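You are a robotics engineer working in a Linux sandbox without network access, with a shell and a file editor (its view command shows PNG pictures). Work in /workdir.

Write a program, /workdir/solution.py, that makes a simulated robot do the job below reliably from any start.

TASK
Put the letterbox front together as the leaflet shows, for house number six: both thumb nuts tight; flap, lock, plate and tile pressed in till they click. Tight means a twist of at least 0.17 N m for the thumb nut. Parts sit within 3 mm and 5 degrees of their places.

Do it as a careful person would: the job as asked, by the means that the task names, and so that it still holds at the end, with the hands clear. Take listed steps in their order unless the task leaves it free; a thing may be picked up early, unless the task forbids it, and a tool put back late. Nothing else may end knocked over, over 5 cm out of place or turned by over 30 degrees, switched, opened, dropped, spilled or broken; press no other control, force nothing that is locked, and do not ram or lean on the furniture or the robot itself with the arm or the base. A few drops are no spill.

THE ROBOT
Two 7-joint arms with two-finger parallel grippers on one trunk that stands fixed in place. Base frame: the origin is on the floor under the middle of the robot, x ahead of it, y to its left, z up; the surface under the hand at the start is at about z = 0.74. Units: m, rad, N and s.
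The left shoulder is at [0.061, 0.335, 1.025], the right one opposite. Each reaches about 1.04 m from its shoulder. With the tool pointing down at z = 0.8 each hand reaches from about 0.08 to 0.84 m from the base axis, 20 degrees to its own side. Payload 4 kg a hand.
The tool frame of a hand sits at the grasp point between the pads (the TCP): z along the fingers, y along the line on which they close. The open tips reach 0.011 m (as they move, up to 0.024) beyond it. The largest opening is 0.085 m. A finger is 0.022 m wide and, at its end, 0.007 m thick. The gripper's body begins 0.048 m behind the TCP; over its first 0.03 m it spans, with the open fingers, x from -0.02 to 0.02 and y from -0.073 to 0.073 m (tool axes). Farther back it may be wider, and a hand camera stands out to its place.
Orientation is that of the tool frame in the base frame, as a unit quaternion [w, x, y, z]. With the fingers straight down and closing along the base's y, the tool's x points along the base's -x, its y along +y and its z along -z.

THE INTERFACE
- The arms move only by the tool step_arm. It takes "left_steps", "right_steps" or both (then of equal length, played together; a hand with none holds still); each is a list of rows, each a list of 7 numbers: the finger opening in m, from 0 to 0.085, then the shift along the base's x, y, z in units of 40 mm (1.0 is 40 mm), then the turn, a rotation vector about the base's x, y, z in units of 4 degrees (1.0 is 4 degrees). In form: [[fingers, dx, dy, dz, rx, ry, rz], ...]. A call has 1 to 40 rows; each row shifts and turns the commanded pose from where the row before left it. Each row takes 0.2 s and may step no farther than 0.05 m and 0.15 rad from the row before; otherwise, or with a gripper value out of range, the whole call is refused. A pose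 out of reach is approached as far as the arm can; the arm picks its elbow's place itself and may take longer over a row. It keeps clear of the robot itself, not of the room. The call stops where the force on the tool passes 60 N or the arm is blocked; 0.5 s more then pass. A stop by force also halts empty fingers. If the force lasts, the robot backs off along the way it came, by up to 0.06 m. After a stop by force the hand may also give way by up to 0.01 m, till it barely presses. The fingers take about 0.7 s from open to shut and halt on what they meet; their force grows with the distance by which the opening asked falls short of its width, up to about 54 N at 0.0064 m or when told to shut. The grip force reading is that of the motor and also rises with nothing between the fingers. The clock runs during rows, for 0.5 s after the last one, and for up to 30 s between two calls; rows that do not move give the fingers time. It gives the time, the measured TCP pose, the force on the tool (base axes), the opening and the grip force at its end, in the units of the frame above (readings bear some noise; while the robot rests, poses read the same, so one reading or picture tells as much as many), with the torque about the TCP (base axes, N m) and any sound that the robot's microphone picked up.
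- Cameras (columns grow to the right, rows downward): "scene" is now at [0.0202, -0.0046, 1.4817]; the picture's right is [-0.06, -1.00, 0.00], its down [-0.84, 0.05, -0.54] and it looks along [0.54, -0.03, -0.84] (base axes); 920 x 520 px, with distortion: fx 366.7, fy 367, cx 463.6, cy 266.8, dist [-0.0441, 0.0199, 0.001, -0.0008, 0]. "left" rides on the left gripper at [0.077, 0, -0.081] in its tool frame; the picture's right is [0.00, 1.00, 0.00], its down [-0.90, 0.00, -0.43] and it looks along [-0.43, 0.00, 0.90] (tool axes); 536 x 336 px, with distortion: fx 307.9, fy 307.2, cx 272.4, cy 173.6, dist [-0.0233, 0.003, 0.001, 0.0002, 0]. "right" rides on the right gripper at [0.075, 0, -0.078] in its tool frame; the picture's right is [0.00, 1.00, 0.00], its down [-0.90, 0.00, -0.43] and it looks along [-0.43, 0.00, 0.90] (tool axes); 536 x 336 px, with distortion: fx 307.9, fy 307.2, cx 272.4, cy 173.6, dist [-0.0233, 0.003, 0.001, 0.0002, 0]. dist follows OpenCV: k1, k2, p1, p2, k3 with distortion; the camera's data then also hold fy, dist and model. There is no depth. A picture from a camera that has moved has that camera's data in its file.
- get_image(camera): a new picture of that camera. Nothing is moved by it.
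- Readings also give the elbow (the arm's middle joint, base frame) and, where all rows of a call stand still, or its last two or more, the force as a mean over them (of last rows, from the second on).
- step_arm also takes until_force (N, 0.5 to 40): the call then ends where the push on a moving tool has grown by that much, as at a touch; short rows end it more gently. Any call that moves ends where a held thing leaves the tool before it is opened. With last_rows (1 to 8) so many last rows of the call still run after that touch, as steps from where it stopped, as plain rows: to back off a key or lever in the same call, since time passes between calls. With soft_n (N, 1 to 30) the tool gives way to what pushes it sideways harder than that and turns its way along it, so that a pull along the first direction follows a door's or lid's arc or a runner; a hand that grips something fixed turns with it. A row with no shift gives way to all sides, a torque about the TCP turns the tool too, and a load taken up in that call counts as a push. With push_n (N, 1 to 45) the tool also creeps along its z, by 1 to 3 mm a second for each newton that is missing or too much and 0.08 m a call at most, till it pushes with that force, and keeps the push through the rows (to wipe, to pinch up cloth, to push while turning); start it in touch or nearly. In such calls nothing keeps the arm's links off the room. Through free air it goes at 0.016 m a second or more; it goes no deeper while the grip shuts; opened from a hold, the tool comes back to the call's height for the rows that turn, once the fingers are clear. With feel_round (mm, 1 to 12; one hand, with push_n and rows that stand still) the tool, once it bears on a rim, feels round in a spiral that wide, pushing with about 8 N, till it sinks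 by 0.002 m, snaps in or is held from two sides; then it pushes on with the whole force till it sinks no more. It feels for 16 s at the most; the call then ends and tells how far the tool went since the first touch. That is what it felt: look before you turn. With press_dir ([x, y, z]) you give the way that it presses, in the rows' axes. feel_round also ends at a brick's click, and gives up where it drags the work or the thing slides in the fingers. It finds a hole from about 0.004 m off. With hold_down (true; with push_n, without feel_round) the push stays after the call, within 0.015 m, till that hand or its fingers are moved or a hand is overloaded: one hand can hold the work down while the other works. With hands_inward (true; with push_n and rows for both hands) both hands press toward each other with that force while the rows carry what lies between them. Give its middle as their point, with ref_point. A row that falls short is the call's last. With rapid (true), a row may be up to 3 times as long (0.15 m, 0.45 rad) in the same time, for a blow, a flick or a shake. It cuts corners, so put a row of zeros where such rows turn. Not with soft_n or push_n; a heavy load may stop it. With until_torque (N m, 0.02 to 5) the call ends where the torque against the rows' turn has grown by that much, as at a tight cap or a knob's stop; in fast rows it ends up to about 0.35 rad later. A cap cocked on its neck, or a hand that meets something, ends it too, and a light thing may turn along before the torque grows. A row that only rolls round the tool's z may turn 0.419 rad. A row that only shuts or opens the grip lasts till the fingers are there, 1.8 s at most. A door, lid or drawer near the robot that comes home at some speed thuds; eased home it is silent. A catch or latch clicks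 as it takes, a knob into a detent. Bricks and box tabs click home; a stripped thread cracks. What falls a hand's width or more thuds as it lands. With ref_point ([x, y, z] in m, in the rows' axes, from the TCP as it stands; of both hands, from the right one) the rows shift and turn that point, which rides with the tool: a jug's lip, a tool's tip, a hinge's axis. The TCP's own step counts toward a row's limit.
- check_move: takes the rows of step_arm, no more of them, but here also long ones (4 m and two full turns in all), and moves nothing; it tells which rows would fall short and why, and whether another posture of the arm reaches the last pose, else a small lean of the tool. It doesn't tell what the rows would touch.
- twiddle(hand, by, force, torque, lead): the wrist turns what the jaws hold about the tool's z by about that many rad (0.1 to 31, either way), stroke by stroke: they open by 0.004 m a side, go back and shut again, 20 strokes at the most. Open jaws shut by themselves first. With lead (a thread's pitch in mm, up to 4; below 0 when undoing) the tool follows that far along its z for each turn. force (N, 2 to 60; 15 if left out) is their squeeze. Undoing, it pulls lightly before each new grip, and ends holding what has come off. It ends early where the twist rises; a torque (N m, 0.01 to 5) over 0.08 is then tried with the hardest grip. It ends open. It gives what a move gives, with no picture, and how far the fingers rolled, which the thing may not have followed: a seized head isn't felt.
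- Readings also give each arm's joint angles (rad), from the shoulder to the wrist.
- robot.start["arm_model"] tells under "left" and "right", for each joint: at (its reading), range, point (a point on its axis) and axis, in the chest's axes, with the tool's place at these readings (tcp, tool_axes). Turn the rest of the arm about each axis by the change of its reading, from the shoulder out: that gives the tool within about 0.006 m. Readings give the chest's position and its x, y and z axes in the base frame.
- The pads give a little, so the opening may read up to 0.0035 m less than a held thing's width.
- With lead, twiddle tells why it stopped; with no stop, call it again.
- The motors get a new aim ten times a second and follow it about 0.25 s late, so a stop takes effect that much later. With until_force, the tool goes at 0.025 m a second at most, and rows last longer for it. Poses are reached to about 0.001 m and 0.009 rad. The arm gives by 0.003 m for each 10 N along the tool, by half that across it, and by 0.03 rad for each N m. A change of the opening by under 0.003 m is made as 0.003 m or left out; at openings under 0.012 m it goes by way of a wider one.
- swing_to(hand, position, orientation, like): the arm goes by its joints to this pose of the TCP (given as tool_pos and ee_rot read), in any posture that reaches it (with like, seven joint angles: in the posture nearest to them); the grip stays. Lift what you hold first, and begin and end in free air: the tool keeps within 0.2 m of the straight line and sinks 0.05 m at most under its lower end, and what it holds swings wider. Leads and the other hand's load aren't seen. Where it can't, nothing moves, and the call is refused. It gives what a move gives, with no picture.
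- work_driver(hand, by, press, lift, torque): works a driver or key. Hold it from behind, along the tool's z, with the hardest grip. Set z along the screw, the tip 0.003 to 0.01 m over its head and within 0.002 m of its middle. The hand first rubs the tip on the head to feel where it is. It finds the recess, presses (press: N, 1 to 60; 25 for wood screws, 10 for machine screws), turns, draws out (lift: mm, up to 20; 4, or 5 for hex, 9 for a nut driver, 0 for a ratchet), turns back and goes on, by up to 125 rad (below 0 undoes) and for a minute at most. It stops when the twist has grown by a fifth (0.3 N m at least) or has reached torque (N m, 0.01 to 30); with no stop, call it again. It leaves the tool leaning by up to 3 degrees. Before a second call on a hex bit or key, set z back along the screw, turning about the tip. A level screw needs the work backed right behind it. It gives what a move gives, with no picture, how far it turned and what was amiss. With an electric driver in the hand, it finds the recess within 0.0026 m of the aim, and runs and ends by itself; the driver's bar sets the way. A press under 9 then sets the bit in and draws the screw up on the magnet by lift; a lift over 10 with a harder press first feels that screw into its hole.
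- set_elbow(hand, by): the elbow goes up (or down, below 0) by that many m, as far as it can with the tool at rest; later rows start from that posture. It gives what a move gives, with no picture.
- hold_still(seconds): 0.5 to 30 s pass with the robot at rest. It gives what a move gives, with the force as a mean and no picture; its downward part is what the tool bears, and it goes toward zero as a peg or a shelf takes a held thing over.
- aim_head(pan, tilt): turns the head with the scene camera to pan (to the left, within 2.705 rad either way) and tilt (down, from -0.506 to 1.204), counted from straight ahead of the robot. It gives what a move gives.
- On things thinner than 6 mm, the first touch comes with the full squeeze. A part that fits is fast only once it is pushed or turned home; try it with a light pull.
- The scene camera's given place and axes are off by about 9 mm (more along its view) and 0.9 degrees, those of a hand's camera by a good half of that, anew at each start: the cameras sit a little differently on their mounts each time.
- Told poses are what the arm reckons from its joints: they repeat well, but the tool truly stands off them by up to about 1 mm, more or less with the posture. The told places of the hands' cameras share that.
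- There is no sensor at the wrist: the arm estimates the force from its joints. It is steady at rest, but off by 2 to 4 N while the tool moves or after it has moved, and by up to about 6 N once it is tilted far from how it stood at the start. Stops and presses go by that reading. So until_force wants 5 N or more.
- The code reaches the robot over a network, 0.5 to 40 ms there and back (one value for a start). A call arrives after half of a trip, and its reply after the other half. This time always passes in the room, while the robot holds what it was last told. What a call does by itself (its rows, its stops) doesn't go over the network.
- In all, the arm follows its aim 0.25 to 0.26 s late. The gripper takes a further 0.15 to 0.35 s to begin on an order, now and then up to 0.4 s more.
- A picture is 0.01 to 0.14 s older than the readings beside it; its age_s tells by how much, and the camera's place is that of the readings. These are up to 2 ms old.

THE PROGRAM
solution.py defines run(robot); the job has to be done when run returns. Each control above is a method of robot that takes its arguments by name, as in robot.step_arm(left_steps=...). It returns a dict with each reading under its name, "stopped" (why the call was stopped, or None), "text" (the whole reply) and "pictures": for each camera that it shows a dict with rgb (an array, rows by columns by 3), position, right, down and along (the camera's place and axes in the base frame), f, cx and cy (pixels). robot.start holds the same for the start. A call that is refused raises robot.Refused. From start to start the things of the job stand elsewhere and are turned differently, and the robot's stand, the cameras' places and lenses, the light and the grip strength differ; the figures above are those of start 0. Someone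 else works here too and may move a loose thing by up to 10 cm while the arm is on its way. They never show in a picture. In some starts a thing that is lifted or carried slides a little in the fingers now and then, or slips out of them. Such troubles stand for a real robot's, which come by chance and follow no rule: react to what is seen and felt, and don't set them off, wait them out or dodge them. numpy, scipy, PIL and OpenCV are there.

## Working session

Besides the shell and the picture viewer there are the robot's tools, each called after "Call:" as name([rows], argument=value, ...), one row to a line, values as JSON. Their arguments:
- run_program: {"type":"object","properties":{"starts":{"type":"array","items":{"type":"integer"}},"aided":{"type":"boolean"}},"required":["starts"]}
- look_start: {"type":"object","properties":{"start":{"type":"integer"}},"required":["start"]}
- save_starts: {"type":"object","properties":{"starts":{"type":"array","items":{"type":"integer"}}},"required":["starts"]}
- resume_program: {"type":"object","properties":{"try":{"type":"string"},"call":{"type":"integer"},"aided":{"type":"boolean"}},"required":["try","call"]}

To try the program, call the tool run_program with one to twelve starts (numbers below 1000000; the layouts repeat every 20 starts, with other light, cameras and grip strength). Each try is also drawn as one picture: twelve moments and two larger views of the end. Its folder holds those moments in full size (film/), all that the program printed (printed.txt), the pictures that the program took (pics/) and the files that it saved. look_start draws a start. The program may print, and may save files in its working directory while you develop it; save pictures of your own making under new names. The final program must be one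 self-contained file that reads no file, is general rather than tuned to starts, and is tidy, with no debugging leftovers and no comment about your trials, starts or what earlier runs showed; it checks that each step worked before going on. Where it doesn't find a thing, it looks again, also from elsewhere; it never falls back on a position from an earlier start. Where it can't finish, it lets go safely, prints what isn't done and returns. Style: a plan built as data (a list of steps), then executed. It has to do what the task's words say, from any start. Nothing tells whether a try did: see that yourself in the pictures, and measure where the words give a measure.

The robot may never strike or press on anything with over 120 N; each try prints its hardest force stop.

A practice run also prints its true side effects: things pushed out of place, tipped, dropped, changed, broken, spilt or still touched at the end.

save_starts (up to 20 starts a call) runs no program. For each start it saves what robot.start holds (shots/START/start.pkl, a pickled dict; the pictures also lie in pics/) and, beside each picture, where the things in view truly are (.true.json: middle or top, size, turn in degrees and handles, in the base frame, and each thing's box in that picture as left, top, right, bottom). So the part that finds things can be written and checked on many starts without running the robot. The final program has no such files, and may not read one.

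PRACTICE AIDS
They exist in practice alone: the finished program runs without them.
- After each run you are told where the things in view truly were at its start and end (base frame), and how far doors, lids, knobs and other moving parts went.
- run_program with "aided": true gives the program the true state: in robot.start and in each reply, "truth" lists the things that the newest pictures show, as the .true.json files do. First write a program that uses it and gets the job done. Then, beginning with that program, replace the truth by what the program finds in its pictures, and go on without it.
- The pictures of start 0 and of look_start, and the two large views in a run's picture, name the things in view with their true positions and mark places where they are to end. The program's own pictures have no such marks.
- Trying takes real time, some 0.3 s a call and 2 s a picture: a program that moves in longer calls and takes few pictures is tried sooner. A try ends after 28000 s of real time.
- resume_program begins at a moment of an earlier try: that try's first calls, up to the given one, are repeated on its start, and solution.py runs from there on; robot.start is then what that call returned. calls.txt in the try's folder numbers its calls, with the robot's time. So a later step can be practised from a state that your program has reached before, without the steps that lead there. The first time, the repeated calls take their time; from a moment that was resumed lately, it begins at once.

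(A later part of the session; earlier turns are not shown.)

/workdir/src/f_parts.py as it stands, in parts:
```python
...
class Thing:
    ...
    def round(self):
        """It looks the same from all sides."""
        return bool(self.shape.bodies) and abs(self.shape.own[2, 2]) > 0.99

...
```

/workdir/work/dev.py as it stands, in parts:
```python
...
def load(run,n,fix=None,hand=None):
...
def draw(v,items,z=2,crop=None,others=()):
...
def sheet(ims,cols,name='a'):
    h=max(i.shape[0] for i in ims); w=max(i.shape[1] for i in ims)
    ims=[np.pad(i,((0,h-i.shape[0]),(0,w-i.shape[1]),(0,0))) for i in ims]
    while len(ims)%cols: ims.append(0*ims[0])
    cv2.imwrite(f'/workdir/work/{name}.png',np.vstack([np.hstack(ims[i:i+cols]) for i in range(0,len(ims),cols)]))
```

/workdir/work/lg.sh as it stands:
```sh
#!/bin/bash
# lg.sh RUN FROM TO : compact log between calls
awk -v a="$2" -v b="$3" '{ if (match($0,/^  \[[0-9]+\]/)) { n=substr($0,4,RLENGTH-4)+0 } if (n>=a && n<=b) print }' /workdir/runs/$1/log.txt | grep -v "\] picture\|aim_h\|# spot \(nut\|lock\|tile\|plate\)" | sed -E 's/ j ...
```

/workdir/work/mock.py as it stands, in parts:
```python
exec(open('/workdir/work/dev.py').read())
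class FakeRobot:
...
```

View /workdir/work/a.png

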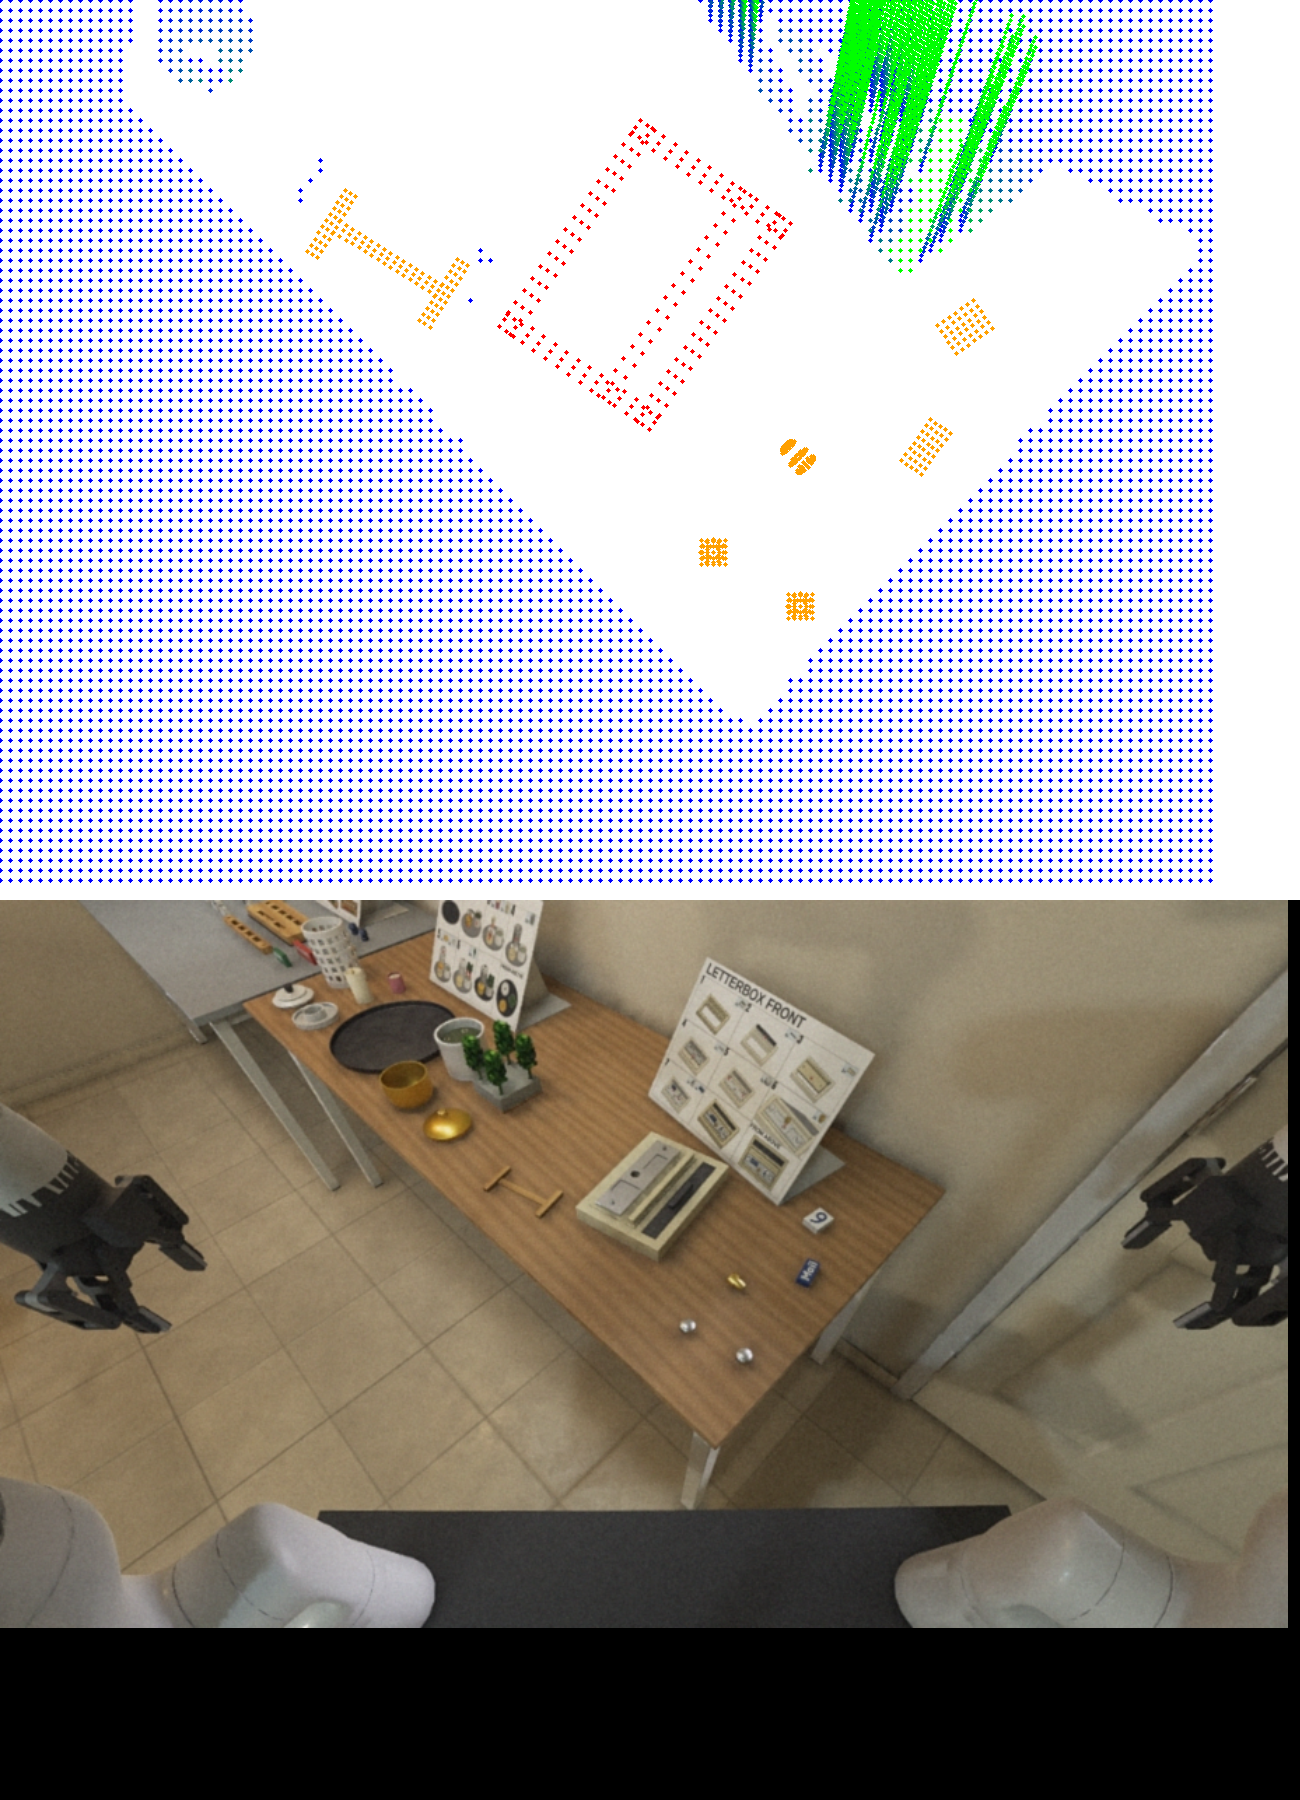

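```bash
cd /workdir && cat src/d_finder.py; cat runs/028_start84/printed.txt | cut -c1-150; cat runs/028_start87/printed.txt | cut -c1-150
```

```text
# ---------------------------------------------------------------- finding the parts from afar

AREA = flat(580, 60, TABLE), 460, 620   # the middle and the half sides of what the hands can get at


def ramp(values, start, full):
    return np.clip((values - start) / (full - start), 0, 1).astype(np.float32)


def under(image, mask):
    """For each place of a mask within an image, the image's mean under it."""
    return cv2.matchTemplate(np.float32(image), np.float32(mask / mask.sum()), cv2.TM_CCORR)


def average(image, boxes, yaw, step):
    """For each place in a picture of the table, its mean over the ground that boxes cover, turned about that place."""
    half = max(norm(np.abs(corners).max(0)[:2]) for corners in boxes)
    x, y = np.meshgrid(span(half, step), span(half, step))
    local = apply(flat(yaw=-yaw), np.stack([x, y, 0 * x], -1))[..., :2]
    mask = np.any([((local >= low[:2]) & (local <= high[:2])).all(-1) for low, high in boxes], 0)
    return np.maximum(cv2.filter2D(image, -1, np.float32(mask / mask.sum()), borderType=cv2.BORDER_CONSTANT), 0)


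def fence(length, width, gap, thick=8):
    """Boxes that run round a rectangle at a distance."""
    x, y = (length + thick) / 2 + gap, (width + thick) / 2 + gap
    return [box(i * x, j * y, 2 * x * abs(j) + thick, 2 * y * abs(i) + thick, 0, 0)
            for i, j in ((-1, 0), (1, 0), (0, -1), (0, 1))]


@dataclass
class Patch:
    """How a thing shows from afar: one material on its face, another all round it."""
    material: str
    face: list
    ground: str
    around: list
    height: float
    period: float = 180.0
    least: float = 0.0      # a face that is filled no more than this counts for nothing
    crowded: float = 0.0    # what a side counts for when something else lies right beside it


PATCHES = {
    "frame": Patch("pale", SHAPES["frame"].boxes, "wood", fence(250, 182, 22), 30, 360, 0.5, 0.6),
    "hatch": Patch("pale", [box(0, 0, 208, 96, 0, 0)], "wood", fence(214, 102, 10), 9),
    "panel": Patch("pale", [box(0, 0, 196, 50, 0, 0)], "wood", fence(202, 56, 8), 18),
    "flap": Patch("dark", [box(0, 0, 208, 26, 0, 0)], "wood", fence(214, 30, 6), 6),
    "plate": Patch("blue", [box(0, 0, 48, 24, 0, 0)], "bare", fence(50, 24, 8), 9),
    "tile": Patch("speck", [box(0, 0, 34, 44, 0, 0)], "bare", fence(34, 44, 8), 9),
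    "nut": Patch("speck", [box(0, 0, 20, 20, 0, 0)], "bare", fence(24, 24, 6), 11, 5),
    "lock": Patch("brass", [box(0, 0, 20, 16, 0, 0)], "bare", fence(28, 22, 6), 11),
}


class Overview:
    """A picture of the table from afar, with a map for each material of how surely the pixels show it."""

    def __init__(self, view):
        self.view = view
        red, green, blue = np.moveaxis(np.log(cv2.GaussianBlur(view.rgb, (0, 0), 0.6) + 8), 2, 0)
        traits = np.dstack([(red + green + blue) / 3, red - green, green - blue])
        ahead = view.plane(traits, flat(500, 50, TABLE), 280, 380, 8).reshape(-1, 3)
        ahead = ahead[ahead[:, 0] > 0]
        low, high = np.percentile(ahead[:, 1], (60, 90))
        wood = np.median(ahead[(ahead[:, 1] >= low) & (ahead[:, 1] <= high)], 0)
        light, redness, yellowness = np.moveaxis(traits - wood, 2, 0)
        pallor = -redness - yellowness
        window = int(82.5 * view.focus[0] / (view.camera[2, 3] - TABLE)) | 1
        sheen = cv2.medianBlur(np.uint8(np.clip(pallor, 0, 0.3) * 800), min(window, 151)) / 800
        plain, speck = ramp(pallor, 0.12, 0.28), ramp(pallor - sheen, 0.08, 0.22)
        coloured = ramp(yellowness - redness, 0.1, 0.24)

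        self.maps = {"wood": 1 - np.maximum(plain, coloured), "bare": 1 - np.maximum((plain + speck) / 2, coloured),
                     "pale": plain * ramp(light, -0.05, 0.2), "dark": plain * ramp(light, 0.15, -0.05),
                     "speck": speck, "blue": ramp(pallor, 0.45, 0.7),
                     "brass": np.maximum(ramp(yellowness - np.abs(redness), 0.03, 0.12), 0.6 * speck)}
        self.top = np.uint8((np.abs(redness) < 0.05) & (np.abs(pallor) < 0.1) & (light > -0.3))
        self.news = None

    @cached_property
    def table(self):
        """The pixels that the table's top covers."""
        top = cv2.morphologyEx(self.top, cv2.MORPH_OPEN, np.ones((5, 5)))
        _, labels, facts, _ = cv2.connectedComponentsWithStats(top)
        return hull_mask(np.argwhere((labels > 0) & (facts[labels, cv2.CC_STAT_AREA] > 3000))[:, ::-1], labels.shape)

    def compare(self, earlier):
        """Maps where things show now that an earlier picture from the same place did not show."""
        low, high = cv2.erode(earlier.tone, np.ones((3, 3))), cv2.dilate(earlier.tone, np.ones((3, 3)))
        change = norm(self.view.tone - np.clip(self.view.tone, low, high), axis=2) * self.table
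        news = ramp(change, 6, 16) * np.float32(self.maps["wood"] < 0.7)
        self.news = cv2.morphologyEx(news, cv2.MORPH_CLOSE, np.ones((5, 5)))

    def newness(self, shape, at):
        """How much of a thing would lie where the picture has changed."""
        return sample(self.news, self.view.project(apply(at, cloud(shape)))[None]).mean()

    def changes(self, shape, step=3.0):
        """The places of the changes that are most like a thing in size."""
        middle, half_x, half_y = AREA
        _, _, facts, middles = cv2.connectedComponentsWithStats(np.uint8(self.level(self.news, 26, step) > 0.5))
        misfits = np.abs(np.log(facts[1:, cv2.CC_STAT_AREA] * step ** 2 / np.ptp(cloud(shape)[:, :2], axis=0).prod()))
        return [middle @ flat(*(middles[1 + i] * step - (half_x, half_y)), 26) for i in np.argsort(misfits)[:3]
                if misfits[i] < 3]

    def level(self, image, height, step):
        middle, half_x, half_y = AREA
        return self.view.plane(image, raised(middle, height), half_x, half_y, step)

    def spot(self, name, near=None, step=3.0):
        """The pose on the table, anywhere or near a given one, at which a thing matches best, and how well, up to 1."""
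        patch = PATCHES[name]
        reach = 15 + np.abs(patch.around).max() * 1.5
        middle, half_x, half_y = AREA if near is None else (flat(*near[:2, 3], TABLE), reach, reach)
        face, around = (self.view.plane(self.maps[key], raised(middle, patch.height), half_x, half_y, step)
                        for key in (patch.material, patch.ground))
        x, y = np.meshgrid(span(half_x, step), span(half_y, step))
        best = middle, 0.0
        for yaw in np.arange(0, patch.period, 5):
            sides = np.sort([average(around, [side], yaw, step) for side in patch.around], 0)
            sides[0] += patch.crowded * (1 - sides[0])
            match = ramp(average(face, patch.face, yaw, step), patch.least, 1) * np.sqrt(sides.prod(0))
            _, merit, _, (column, row) = cv2.minMaxLoc(match * (near is None or np.hypot(x, y) < 15))
            if merit > best[1]:
                best = middle @ flat(x[row, column], y[row, column], 0, yaw), merit
        return best

    def blot(self, shape, at):
        """Paints a thing that has been found over with bare table."""
        covered = cv2.dilate(self.view.mask(apply(at, cloud(shape))), np.ones((7, 7))) > 0
        for key, values in self.maps.items():
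            values[covered] = key in ("wood", "bare")

    def clutter(self, step=10.0):
        """Points that may lie within the things not painted over, and points beyond the table's edge.

        The tallest things are leaflets, which lean back.
        """
        middle, half_x, half_y = AREA
        layers = [self.level(self.maps["wood"], height, step) < 0.1 for height in np.arange(0, 280, step)]
        table = self.level(cv2.erode(self.table, np.ones((13, 13))), 0, step) > 0.5
        solid = np.logical_and.accumulate([table & layer for layer in layers])
        layer, row, column = np.nonzero(solid)
        points = apply(middle, np.c_[span(half_x, step)[column], span(half_y, step)[row], layer * step])
        points[:, :2] += unit(points[:, :2]) * (0.45 * step * layer * solid[-1, row, column])[:, None]
        row, column = np.nonzero(~table)
        beyond = apply(middle, np.c_[span(half_x, step)[column], span(half_y, step)[row], 0 * row - 12])
        return np.vstack([points, beyond])
[33] FAILED flap the flap is not where it was 
[92] FAILED hatch the left hand did not get there: the held thing left the tool (hook) 
[275] FAILED lock the left hand did not get there: the held thing left the tool (hook) 
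[342] FAILED plate the right hand did not get there: the held thing left the tool (hook) 
[366] FAILED plate the fingers met something over the plate 
[389] FAILED plate the fingers met something over the plate 
[423] FAILED plate the fingers met something over the plate 
[530] FAILED plate no plate is to be seen 
[594] FAILED plate no plate is to be seen 
[677] FAILED plate no hand can take the plate to its place 
[761] FAILED plate no hand can take the plate to its place 
[819] FAILED plate no plate is to be seen 
[854] FAILED plate no plate is to be seen 
[909] FAILED plate no plate is to be seen 
[933] FAILED plate no plate is to be seen 
Not done: plate, tile (no plate is to be seen).
[42] FAILED flap the left hand did not get there: the held thing left the tool (hook) 
[85] FAILED flap the fingers did not close on the flap 
[122] FAILED flap the fingers did not close on the flap 
[159] FAILED flap the fingers met something over the flap 
[194] FAILED flap the fingers met something over the flap 
[246] FAILED flap the fingers met something over the flap 
[341] FAILED flap the fingers did not close on the flap 
[459] FAILED flap the fingers did not close on the flap 
[577] FAILED flap the fingers met something over the flap 
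[700] FAILED flap the fingers met something over the flap 
[733] FAILED flap the flap is not where it was 
[756] FAILED flap the fingers met something over the flap 
Not done: flap, hatch, panel, left nut, right nut, lock, plate, tile (the fingers met something over the flap).
```

```bash
cd /workdir && bash work/lg.sh 028_start87 38 125 190
```

```text
[38] 93.2 l  [276.0 -65.3 772.7 -0.2 -0.2 94.0] F [0.7, -1.3, -0.8] w 26.1 
[39] 94.5 l  [275.7 -65.5 772.6 0.0 0.3 94.0] F [0.8, -1.6, -0.4] w 11.9 
# gripped flap [275.9 -65.9 740.2 0.0 0.0 94.2] 0.89 offset [0.5 0.1 0.2 0.1 -0.3 0.1]
[41] 95.7 l  [275.4 -65.1 802.1 0.0 0.3 94.1] F [-0.4, -1.5, 0.0] w 11.9 
[42] 97.6 l  [351.3 -83.5 835.9 0.3 0.2 92.3] F [0.9, -3.0, -0.6] w 24.1 
# HOOK drop flap 3 15 [351.3 -83.8 803.5 0.3 -0.2 92.5]
# FAILED flap the left hand did not get there: the held thing left the tool (hook) 
[43] 98.8 l  [351.3 -83.7 835.9 0.2 0.2 92.3] F [1.1, -3.1, -0.7] w 0.0 
[44] 99.9 l  [351.4 -83.9 836.9 0.2 0.2 92.3] F [1.4, -3.1, -0.8] w 9.9 
[45] 101.0 l  [351.3 -83.6 896.7 0.2 0.2 92.3] F [0.2, -0.3, 0.0] w 9.9 
[46] 107.2 l  [300.8 479.8 1079.9 -0.0 -0.3 -90.0] F [-0.4, -0.5, 1.0] w 9.9 
[47] 109.5 swing l  [299.6 479.8 1079.9 -0.0 -0.2 -90.0] F [0.2, -1.1, 0.9] w 9.9 
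# spot frame [412.0 -45.0 740.0 0.0 0.0 -90.0] 0.84
# chose right 1.90 [(-66, 512, 59)]
[51] 117.5 r  [438.4 -64.1 929.8 0.1 0.0 149.7] F [0.1, 0.4, 0.1] w 85.3 
# frame [407.5 -46.0 739.8 0.0 0.0 -90.3] 1.00
# spot hatch [520.7 206.6 740.0 0.0 0.0 90.0] 0.99 True
# spot panel [307.7 209.6 740.0 0.0 0.0 80.0] 0.97 True
# spot flap [271.0 -78.0 740.0 0.0 0.0 80.0] 1.00 False
# chose right 1.05 [(-75, 409, 55)]
[54] 123.0 r  [297.4 -96.9 950.6 -0.1 0.2 150.1] F [0.0, -0.8, 0.5] w 85.3 
# recognise flap 0 [259.2 -78.7 740.0 -0.0 0.0 80.0] False 0.56 [266.5 -79.0 740.0 0.0 0.0 80.0] 2
# chose right 1.27 [(25, 396, 44)]
[57] 134.6 r  [264.8 -43.3 890.1 0.1 -0.1 -99.8] F [0.5, -1.8, 0.4] w 85.3 
# recognise flap 0 [269.4 -76.9 750.9 -10.6 -1.7 -100.6] True 0.67 [259.2 -78.7 740.0 -0.0 0.0 80.0] 1
# chose right 1.05 [(60, 383, 45)]
[60] 140.9 r  [281.4 -78.9 896.5 -0.0 0.2 -70.9] F [0.2, -1.8, 0.0] w 85.3 
# recognise flap 0 [264.2 -87.0 740.0 -0.0 0.0 80.0] False 0.70 [269.4 -76.9 750.9 -10.6 -1.7 -100.6] 1
# chose right 1.12 [(6, 388, 44)]
[63] 148.1 r  [311.5 -95.4 889.5 -0.2 -0.2 -130.1] F [-0.2, -0.5, 0.7] w 85.3 
# recognise flap 0 [263.6 -73.9 750.3 11.2 3.3 81.0] True 0.63 [264.2 -87.0 740.0 -0.0 0.0 80.0] 1
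# chose right 1.23 [(18, 478, 59)]
[66] 154.3 r  [368.8 -53.7 949.9 0.1 -0.1 -119.7] F [0.0, -0.9, -0.7] w 85.3 
# recognise flap 0 [346.4 -44.4 756.7 -4.4 8.8 93.0] True 0.39 [351.3 -83.8 803.5 0.3 -0.2 92.5] 2
# chose right 1.00 [(10, 392, 54)]
[69] 164.3 r  [261.2 -92.5 950.2 0.2 -0.1 -120.2] F [0.5, -1.0, 0.0] w 85.3 
# recognise flap 0 [261.0 -83.1 740.0 -0.0 0.0 79.9] False 0.66 [244.2 -123.6 766.0 0.0 0.0 -0.0] 2
# chose right 1.03 [(26, 393, 44)]
[72] 173.4 r  [266.9 -48.7 889.9 -0.0 0.0 -99.8] F [-0.8, -1.0, 0.5] w 85.3 
# recognise flap 0 [262.8 -75.9 751.3 24.0 0.3 79.9] True 0.59 [261.0 -83.1 740.0 -0.0 0.0 79.9] 1
# chose right 1.10 [(47, 417, 50)]
[75] 180.1 r  [229.8 -8.9 913.0 0.0 0.2 -70.4] F [-2.1, -0.8, 0.7] w 85.3 
# recognise flap 0 [264.7 -76.9 753.6 -10.3 0.6 -99.8] True 0.77 [262.8 -75.9 751.3 24.0 0.3 79.9] 1
# direct 6.78 True 0
# chose right 7.78 [(29, 371, 35), (29, 365, 30), (63, 569, 54), (63, 563, 48)]
[78] 191.6 r  [276.0 -79.1 819.2 -10.6 0.6 -99.6] F [1.0, -0.6, 0.6] w 26.1 
# sight flap [264.1 -76.8 753.4 -10.1 0.9 -99.9] 0.39 8
[80] 192.6 r  [273.6 -79.7 813.1 -10.0 1.1 -99.9] F [0.6, -0.9, 0.5] w 26.1 
[81] 195.3 r UF [270.0 -78.9 785.1 -10.0 1.1 -99.9] F [-0.1, -0.6, 0.8] w 26.1 
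[82] 196.2 r  [270.1 -78.9 785.2 -10.0 1.1 -99.9] F [-0.1, -0.6, 0.8] w 26.1 
[83] 197.1 r  [270.0 -78.9 785.2 -10.0 1.1 -99.9] F [-0.1, -0.6, 0.8] w 26.1 
[84] 198.1 r  [270.0 -77.6 785.0 -9.9 0.5 -100.0] F [0.8, -0.9, 1.4] w 26.1 
[85] 199.2 r  [269.5 -77.7 785.1 -9.9 0.3 -100.1] F [2.0, -1.0, 2.9] w 0.0 
# FAILED flap the fingers did not close on the flap 
[86] 200.3 r  [269.5 -77.8 785.2 -9.9 0.3 -100.1] F [1.4, -1.3, 1.5] w 9.9 
[87] 201.4 r  [269.4 -78.1 845.0 -10.2 0.6 -100.0] F [0.5, -0.6, -2.1] w 9.9 
[88] 207.6 r  [299.0 -480.5 1079.5 0.2 -0.0 90.2] F [0.3, 0.1, -0.1] w 9.9 
[89] 212.3 swing r  [300.2 -479.9 1080.1 0.1 0.2 90.2] F [-0.6, -1.6, -0.6] w 9.9 
# spot frame [409.0 -45.0 740.0 0.0 0.0 -90.0] 0.88
# chose right 1.89 [(-66, 509, 59)]
[93] 221.4 r  [434.5 -63.7 930.5 -0.1 -0.2 149.7] F [-1.0, -0.1, -0.4] w 85.3 
# frame [407.7 -46.1 739.9 0.0 0.0 -90.2] 1.00
# spot hatch [520.5 206.6 740.0 0.0 0.0 90.0] 0.99 True
# spot panel [307.6 209.6 740.0 0.0 0.0 80.0] 0.97 True
# spot flap [262.0 -78.0 740.0 0.0 0.0 80.0] 0.93 False
# chose right 1.04 [(-76, 406, 55)]
[96] 226.8 r  [290.6 -97.8 949.5 -0.2 -0.1 150.1] F [-0.2, -1.1, -0.5] w 85.3 
# recognise flap 0 [251.3 -73.3 753.4 -50.5 -3.6 -101.8] True 0.67 [260.7 -79.1 740.0 0.0 0.0 80.0] 2
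# chose right 1.28 [(22, 402, 47)]
[99] 238.4 r  [258.5 -38.0 903.4 0.1 -0.1 -101.9] F [0.6, -2.1, 0.9] w 85.3 
# recognise flap 0 [255.6 -87.6 740.0 -0.0 -0.0 -99.9] False 0.62 [251.3 -73.3 753.4 -50.5 -3.6 -101.8] 1
# chose right 1.02 [(60, 365, 42)]
[102] 244.6 r  [268.4 -89.4 889.8 0.1 -0.1 -69.9] F [-0.4, 0.2, 0.2] w 85.3 
# recognise flap 0 [259.6 -70.5 740.0 0.0 0.0 80.7] False 0.71 [255.6 -87.6 740.0 -0.0 -0.0 -99.9] 1
# chose right 1.14 [(4, 396, 44)]
[105] 252.0 r  [307.0 -78.6 890.1 -0.0 0.0 -129.3] F [0.0, -1.2, -1.3] w 85.3 
# recognise flap 0 [251.0 -72.5 750.4 -11.3 -2.7 -98.8] True 0.51 [259.6 -70.5 740.0 0.0 0.0 80.7] 1
# chose right 1.09 [(7, 432, 56)]
[108] 258.0 r  [280.7 -46.6 950.4 -0.0 0.2 -120.1] F [-0.1, -1.2, -0.1] w 85.3 
# recognise flap 0 [255.6 -74.0 740.0 0.0 0.0 -99.1] False 0.64 [264.1 -76.8 753.4 -10.1 0.9 -99.9] 2
# chose right 1.04 [(25, 397, 44)]
[111] 266.5 r  [261.2 -39.5 889.6 -0.1 -0.2 -99.1] F [0.8, -1.7, 0.6] w 85.3 
# recognise flap 0 [261.6 -75.8 751.9 11.2 5.1 78.9] True 0.70 [255.6 -74.0 740.0 0.0 0.0 -99.1] 1
# chose right 1.09 [(46, 413, 48)]
[114] 272.7 r  [226.9 -7.6 905.6 0.1 0.4 -70.9] F [1.2, -1.1, -0.5] w 85.3 
# recognise flap 0 [257.4 -75.1 753.4 10.1 0.9 79.9] True 0.80 [261.6 -75.8 751.9 11.2 5.1 78.9] 1
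# direct 15.51 True 1
# chose right 13.06 [(26, 389, 38), (26, 383, 32), (61, 579, 55), (61, 573, 50)]
[117] 283.2 r  [272.3 -56.1 817.9 -10.1 -1.1 -100.3] F [-0.9, -0.2, 0.6] w 26.1 
# sight flap [256.7 -77.5 754.4 8.8 0.5 80.3] 0.47 8
[119] 284.2 r  [269.1 -59.3 814.1 -8.7 -0.3 -99.6] F [0.0, -1.4, 0.7] w 26.1 
[120] 287.0 r UF [265.3 -58.1 785.3 -8.8 -0.4 -99.7] F [1.0, -1.0, 1.8] w 26.1 
[121] 287.9 r  [265.2 -58.2 786.4 -8.7 -0.3 -99.7] F [0.3, -0.4, 0.7] w 26.1 
[122] 289.2 r  [265.2 -58.2 786.4 -8.7 -0.3 -99.7] F [0.4, 0.5, 0.2] w 0.0 
# FAILED flap the fingers did not close on the flap 
[123] 290.3 r  [265.2 -58.2 786.4 -8.7 -0.3 -99.7] F [0.4, 0.5, 0.2] w 9.9 
[124] 291.5 r  [264.9 -58.9 846.0 -8.7 -0.3 -99.7] F [-0.5, -1.0, 0.1] w 9.9 
[125] 297.6 r  [299.5 -479.2 1080.6 -0.1 -0.1 90.2] F [-0.1, -0.7, -0.2] w 9.9 
```

```bash
cd /workdir && cat > work/t53.py <<'EOF'
exec(open('/workdir/work/dev.py').read())
ims=[]
for a in sys.argv[1:]:
    r,n=a.split('/'); v=load(r,int(n))
    im=draw(v,[],z=1.5); cv2.putText(im,a,(2,14),0,.5,(255,255,255),1); ims.append(im)
    print(a,[(x['name'],np.round(np.array(x['centre'])*1000).tolist(),x['yaw'],x['tilt'],np.round(np.array(x['size'])*1000).tolist()) for x in v.truth or [] if os.environ['K'] in x['name']])
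sheet(ims,2)
EOF
K=flap python3 work/t53.py 028_start87/55 028_start87/58 028_start87/61 028_start87/76; sed -n 1,116p src/b_shapes.py | grep -n -i -A3 "flap"
```

```text
028_start87/55 [('slot flap', [265.0, -77.0, 750.0], 80.0, 180, [214.0, 30.0, 21.0])]
028_start87/58 [('slot flap', [265.0, -77.0, 750.0], 80.0, 180, [214.0, 30.0, 21.0])]
028_start87/61 [('slot flap', [265.0, -77.0, 750.0], 80.0, 180, [214.0, 30.0, 21.0])]
028_start87/76 [('slot flap', [265.0, -77.0, 750.0], 80.0, 180, [214.0, 30.0, 21.0])]
74:    "flap": Shape(
75-        edges=rect(0, 0, 214, 30, 7, 3) + rect(0, 0, 68.5, 12, 21, 2),
76-        faint=rect(0, 0, 214, 30, 0) + rect(0, 0, 70, 12, 7),
77-        boxes=[box(0, 0, 214, 30, 0, 7), box(0, 0, 68.5, 12, 7, 21)]),
```

View /workdir/work/a.png

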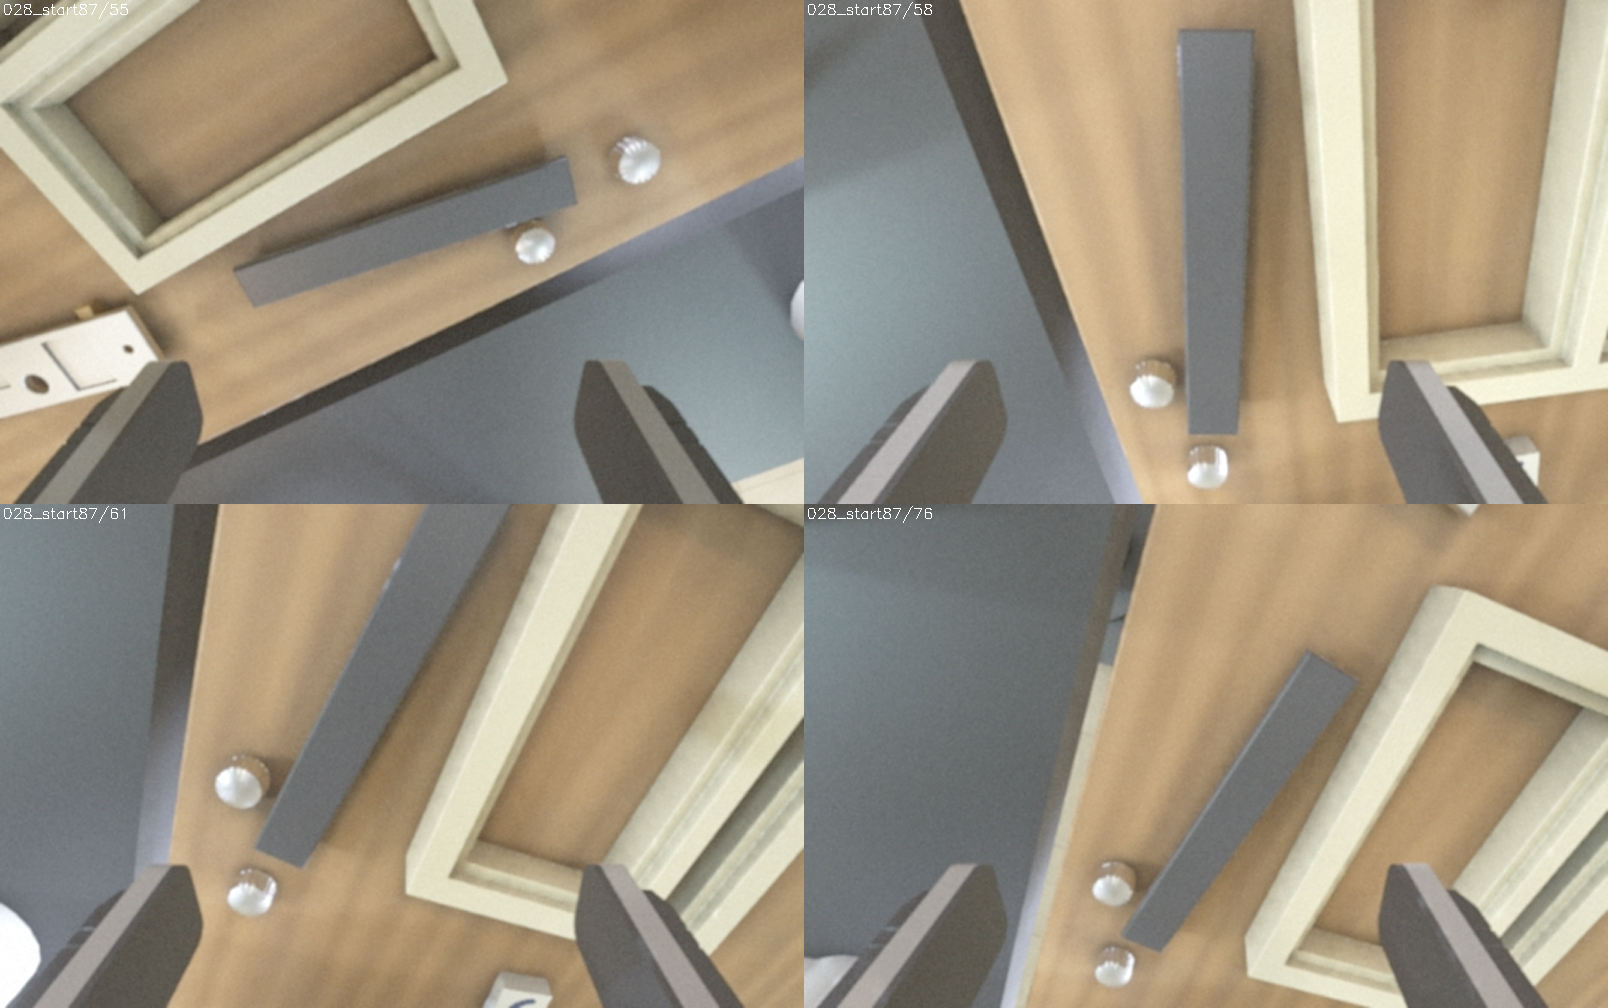

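```bash
cd /workdir && bash work/lg.sh 028_start84 338 470 175 | grep -v "# chose\|# spot\|swing" | head -120
```

```text
[338] 955.7 r UF [634.9 -26.0 768.2 0.1 0.1 -147.7] F [0.5, -0.6, -1.3] w 38.0 
[339] 957.1 r  [635.3 -26.1 768.7 -0.0 -0.1 -147.7] F [1.1, -0.4, -1.2] w 24.1 
# gripped plate [634.8 -26.9 739.8 0.0 -0.0 -148.0] 0.81 offset [0.7 -0.4 0.1 -0.1 0.1 -0.4]
[341] 958.2 r  [634.6 -25.7 798.8 -0.0 -0.1 -147.7] F [0.8, -1.2, -1.8] w 24.1 
[342] 961.2 r  [483.5 83.5 847.4 0.0 -0.2 -100.1] F [0.6, 0.1, -1.8] w 37.0 
# HOOK drop plate 8 16 [483.8 82.6 818.5 0.1 -0.1 -100.5]
# FAILED plate the right hand did not get there: the held thing left the tool (hook) 
[343] 962.6 r  [484.2 83.4 846.9 -0.1 -0.2 -100.1] F [0.2, -0.5, -2.0] w 0.0 
[344] 963.7 r  [484.2 83.4 846.9 -0.1 -0.2 -100.1] F [0.2, -0.5, -2.1] w 9.9 
[345] 964.8 r  [483.5 83.1 907.9 0.0 -0.2 -100.1] F [0.3, -1.2, -1.8] w 9.9 
[346] 970.9 r  [300.7 -480.1 1078.8 -0.2 -0.2 89.8] F [0.8, -1.0, -0.9] w 9.9 
[351] 980.0 l  [507.4 83.5 929.6 -0.5 0.0 -149.9] F [-0.5, 0.9, -1.2] w 85.1 
# frame [476.1 66.2 739.9 0.0 -0.0 -90.2] 0.80
[354] 983.5 l  [506.0 83.7 930.7 0.2 0.2 -149.8] F [1.0, 0.5, -1.2] w 85.1 
# frame [476.3 66.2 739.9 0.0 -0.0 -90.3] 0.82
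# reseat [-0.3 0.6 0.9 -0.2 -0.5 0.3] 0.88
# panel in frame [0.8 -34.0 35.0 0.0 0.0 0.1]
[357] 986.0 l  [514.5 100.6 900.0 0.1 0.1 -150.4] F [0.7, -1.0, 0.4] w 85.1 
# recognise plate 1 [512.0 59.2 772.6 -0.2 -1.1 -89.5] True 0.81 [483.8 82.6 818.5 0.1 -0.1 -100.5] 2
[360] 995.4 l  [541.6 76.8 887.6 0.0 -0.4 -149.5] F [0.0, 1.4, -1.2] w 85.1 
# recognise plate 1 [512.4 59.9 772.8 -2.0 0.4 90.4] True 0.92 [512.0 59.2 772.6 -0.2 -1.1 -89.5] 1
# direct 40.00 True 0
[363] 1004.1 l  [509.9 60.3 836.2 0.3 1.8 -179.4] F [1.2, 0.6, -0.7] w 59.1 
# sight plate [512.7 60.1 773.2 -2.3 0.9 90.2] 0.65 8
[365] 1005.1 l  [510.4 60.9 830.5 0.8 2.4 -179.9] F [0.3, -0.1, -0.9] w 59.1 
[366] 1007.5 l UF [511.5 60.2 810.9 0.8 2.4 -179.9] F [-0.4, 0.9, 1.0] w 59.1 ["stopped in row 9 (left hand): touch
# FAILED plate the fingers met something over the plate 
[367] 1008.6 l  [511.7 61.1 810.8 0.8 2.4 -179.9] F [-0.7, 0.7, 0.3] w 69.3 
[368] 1009.8 l  [511.5 60.5 871.4 0.9 2.5 -179.8] F [1.1, 2.2, -0.9] w 69.3 
[369] 1014.4 l  [299.4 481.2 1079.7 -0.0 0.2 -90.2] F [1.8, 1.4, -1.8] w 69.3 
[374] 1023.8 l  [507.1 83.7 929.7 0.1 -0.2 -149.9] F [1.1, 2.9, 0.0] w 85.1 
# frame [476.1 66.1 739.9 0.0 -0.0 -90.3] 0.79
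[377] 1027.2 l  [506.0 83.8 930.8 0.2 -0.3 -149.9] F [1.5, 2.3, 0.3] w 85.1 
# frame [476.5 66.3 739.9 0.0 -0.0 -90.2] 0.81
# reseat [-0.3 0.4 0.8 -0.0 -0.4 0.3] 0.87
# panel in frame [0.8 -33.9 35.0 0.0 0.0 0.1]
[380] 1029.7 l  [543.5 77.1 899.8 -0.1 0.4 -150.3] F [0.2, 0.8, -1.0] w 85.1 
# recognise plate 1 [512.3 60.1 773.9 -0.7 0.1 90.2] True 0.95 [512.7 60.1 773.2 -2.3 0.9 90.2] 2
[383] 1039.0 l  [542.8 78.0 889.1 -0.4 -0.0 -149.9] F [0.4, 0.4, 0.7] w 85.1 
# recognise plate 1 [512.5 59.8 772.9 -1.1 0.4 90.4] True 0.94 [512.3 60.1 773.9 -0.7 0.1 90.2] 1
# direct 40.00 True 1
[386] 1047.3 l  [511.0 60.3 836.6 0.6 1.0 -179.6] F [1.4, 0.1, -0.5] w 59.1 
# sight plate [513.1 60.0 773.1 -3.1 0.9 90.4] 0.68 8
[388] 1048.3 l  [510.1 60.6 830.4 1.2 3.2 -179.5] F [0.7, -0.2, -1.2] w 59.1 
[389] 1050.6 l UF [510.5 60.5 811.2 0.7 3.2 -179.8] F [0.6, 1.3, 1.3] w 59.1 ["stopped in row 9 (left hand): touch
# FAILED plate the fingers met something over the plate 
[390] 1051.7 l  [510.4 60.5 811.1 0.7 3.2 -179.8] F [0.5, 1.2, 0.5] w 69.3 
[391] 1052.8 l  [510.8 60.6 871.6 0.7 3.2 -179.8] F [1.1, 0.3, -1.1] w 69.3 
[392] 1057.4 l  [298.9 480.3 1079.7 0.0 0.2 -90.0] F [0.2, -0.8, -0.6] w 69.3 
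[397] 1066.7 l  [506.7 83.4 929.9 -0.1 -0.3 -149.9] F [0.5, 1.4, -2.2] w 85.1 
# frame [476.2 66.2 740.0 0.0 -0.0 -90.2] 0.78
[400] 1070.0 l  [506.9 83.7 930.5 0.2 0.2 -150.4] F [0.3, 0.9, -2.5] w 85.1 
# frame [476.3 66.2 739.9 0.0 -0.0 -90.2] 0.79
# reseat [-0.2 0.5 0.9 -0.2 -0.2 0.2] 0.88
# panel in frame [0.8 -33.8 35.0 0.0 0.0 0.1]
[403] 1072.4 l  [543.4 78.2 899.7 0.1 0.1 -149.9] F [0.1, 0.6, -0.4] w 85.1 
# recognise plate 1 [512.1 60.0 773.4 -0.7 0.6 90.4] True 0.88 [513.1 60.0 773.1 -3.1 0.9 90.4] 2
[406] 1080.9 l  [542.5 77.8 888.8 0.1 0.1 -149.9] F [1.1, 1.4, -2.9] w 85.1 
# recognise plate 1 [512.9 59.9 772.8 -2.4 0.3 90.4] True 0.91 [512.1 60.0 773.4 -0.7 0.6 90.4] 1
# direct 40.00 True 2
# drag plate [-0.0 -25.0 0.0] 18.17 [513.8 60.0 796.8]
[409] 1087.7 l  [514.0 59.7 840.7 -0.1 -0.3 -149.9] F [0.5, 2.4, -1.6] w 0.0 
[410] 1090.1 l UF [514.4 59.2 821.9 -0.5 0.0 -149.9] F [-0.3, -0.4, -0.6] w 0.0 ["stopped in row 9 (left hand): touch
[411] 1092.6 l {'push_n': 8, 'press_dir': [0, 0, -1]} [515.3 35.9 821.7 -0.5 0.3 -149.8] F [-1.0, 4.9, 8.5] w 0.0 
[412] 1094.0 l  [514.0 34.3 861.6 -0.5 0.3 -149.8] F [0.8, 0.0, -0.2] w 0.0 
[414] 1096.0 l  [542.0 50.4 894.9 0.1 -0.2 -149.9] F [1.3, -0.2, -1.8] w 85.1 
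# recognise plate 1 [511.9 36.5 774.3 1.3 0.9 90.4] True 0.90 [512.9 34.9 774.3 3.1 -0.0 90.4] 2
[417] 1104.7 l  [540.6 52.5 884.0 0.1 -0.1 -149.9] F [1.6, 2.2, -2.1] w 85.1 
# recognise plate 1 [511.1 36.4 773.5 1.6 0.8 90.6] True 0.85 [511.9 36.5 774.3 1.3 0.9 90.4] 1
# direct 40.00 True 0
[420] 1112.8 l  [511.3 35.5 831.4 1.0 -1.6 -179.4] F [0.3, 0.5, -2.0] w 59.1 
# sight plate [510.8 33.2 770.7 -1.2 1.0 90.3] 0.76 8
[422] 1113.9 l  [508.4 32.4 822.7 1.1 0.9 -179.9] F [-2.5, 1.2, -0.9] w 59.1 
[423] 1115.8 l UF [508.3 32.6 810.8 1.0 0.9 -179.9] F [0.6, 0.5, 0.2] w 59.1 ["stopped in row 7 (left hand): touch
# FAILED plate the fingers met something over the plate 
[424] 1117.0 l  [508.3 32.6 810.8 1.0 0.9 -179.9] F [0.7, 0.3, -1.0] w 69.3 
[425] 1118.1 l  [508.6 32.5 871.0 1.1 1.1 -179.8] F [-0.7, 0.8, -2.8] w 69.3 
[426] 1122.9 l  [300.3 480.7 1080.2 0.2 -0.3 -90.0] F [1.6, -0.5, -1.6] w 69.3 
[431] 1131.9 l  [505.9 83.4 929.6 -0.3 0.3 -150.0] F [0.2, 1.2, -2.2] w 85.1 
# frame [476.3 66.2 739.9 0.0 -0.0 -90.2] 0.79
[434] 1135.3 l  [506.7 84.2 930.2 0.1 -0.0 -150.0] F [1.1, 0.5, -2.6] w 85.1 
# frame [476.3 66.3 739.8 0.0 -0.0 -90.3] 0.78
# reseat [-0.3 0.4 0.8 -0.1 -0.4 0.3] 0.89
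# panel in frame [0.7 -33.8 35.0 0.0 0.0 0.1]
[437] 1137.7 l  [541.4 50.6 899.7 0.2 -0.1 -150.0] F [0.8, 2.5, 0.3] w 85.1 
# recognise plate 1 [510.6 35.4 773.1 2.9 2.5 91.1] True 0.89 [510.8 33.2 770.7 -1.2 1.0 90.3] 2
[440] 1146.8 l  [539.7 53.4 888.8 -0.2 0.3 -149.2] F [0.9, 1.2, 0.0] w 85.1 
# recognise plate 1 [510.9 35.7 773.9 2.6 1.9 90.9] True 0.89 [510.6 35.4 773.1 2.9 2.5 91.1] 1
# direct 40.00 True 1
[443] 1155.2 l  [513.9 38.4 837.3 2.0 -3.0 -179.0] F [0.1, 3.0, -2.1] w 59.1 
# sight plate [512.6 37.0 774.1 -0.1 0.4 89.9] 0.66 8
[445] 1156.2 l  [512.6 37.0 831.7 0.2 0.2 179.7] F [-0.8, -0.1, -0.8] w 59.1 
[446] 1158.8 l UF [512.3 37.1 810.1 0.1 0.1 -179.9] F [0.8, 0.6, 1.1] w 59.1 ["stopped in row 10 (left hand): touch
[447] 1160.6 l  [513.2 37.4 812.5 0.3 0.3 -179.7] F [1.2, 2.2, 1.6] w 50.2 
[448] 1161.8 l  [512.1 36.9 840.0 0.3 0.2 -179.7] F [0.7, 1.4, -2.3] w 50.2 
[449] 1165.0 l  [640.8 40.2 799.4 0.2 0.0 179.8] F [-0.9, 0.8, -1.2] w 50.2 
[450] 1167.6 l UF [640.4 40.2 778.5 -0.3 -0.0 179.8] F [1.2, -0.2, 0.2] w 50.2 ["stopped in row 10 (left hand): touch
[451] 1168.6 l  [640.0 40.2 778.7 -0.3 -0.0 179.8] F [1.7, 0.6, -1.9] w 58.7 
[452] 1169.9 l  [639.8 39.3 824.0 -0.3 -0.0 179.8] F [1.2, 1.7, 0.0] w 58.7 
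[454] 1173.5 l  [657.0 71.0 900.0 0.5 -0.1 -119.7] F [1.1, 1.8, -3.0] w 85.1 
# recognise plate 1 [639.6 40.0 740.0 -0.0 0.0 87.9] False 0.70 [639.5 40.2 740.1 0.3 -0.3 89.4] 2
[457] 1179.8 l  [658.3 69.7 853.8 -0.3 0.2 -121.8] F [2.1, -0.1, -1.2] w 85.1 
# recognise plate 1 [639.3 40.4 740.0 0.0 0.0 87.7] False 0.63 [639.6 40.0 740.0 -0.0 0.0 87.9] 1
[460] 1184.4 l  [629.5 101.0 855.7 0.0 0.3 -122.8] F [1.5, 0.6, -1.3] w 85.1 
# recognise plate 1 [639.5 39.6 740.0 0.0 0.0 89.2] False 0.99 [639.3 40.4 740.0 0.0 0.0 87.7] 1
# direct 40.00 False 0
[462] check left hand would fall short: row 4, 5, 6, 7, 8, 9 (row 4: joint 4 at its end (1 is at the shoulder); short by 0.005 m and 0.14 rad; another posture of the arm reach
[463] check left hand would fall short: row 4, 5, 6, 7, 8, 9, 10 (row 4: joint 4 at its end (1 is at the shoulder); short by 0.005 m and 0.14 rad; another posture of the arm r
[464] check left hand would fall short: row 4, 5, 6, 7, 8, 9, 10, 11 (row 4: joint 4 at its end (1 is at the shoulder); short by 0.005 m and 0.14 rad; another posture of the a
[465] check left hand would fall short: row 4, 5, 6, 7, 8, 9 (row 4: joint 4 at its end (1 is at the shoulder); short by 0.005 m and 0.14 rad; another posture of the arm reach
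[466] check left hand would fall short: row 4, 5, 6, 7, 8, 9 (row 4: joint 4 at its end (1 is at the shoulder); short by 0.005 m and 0.14 rad; another posture of the arm reach
[467] check left hand would fall short: row 4, 5, 6, 7, 8, 9, 10 (row 4: joint 4 at its end (1 is at the shoulder); short by 0.005 m and 0.14 rad; another posture of the arm r
[468] check left hand would fall short: row 4, 5, 6, 7, 8, 9 (row 4: joint 4 at its end (1 is at the shoulder); short by 0.005 m and 0.14 rad; another posture of the arm reach
[469] check left hand would fall short: row 4, 5, 6, 7, 8, 9, 10 (row 4: joint 4 at its end (1 is at the shoulder); short by 0.005 m and 0.14 rad; another posture of the arm r
[470] check left hand would fall short: row 4, 5, 6, 7, 8, 9 (row 4: joint 4 at its end (1 is at the shoulder); short by 0.005 m and 0.14 rad; another posture of the arm reach
```

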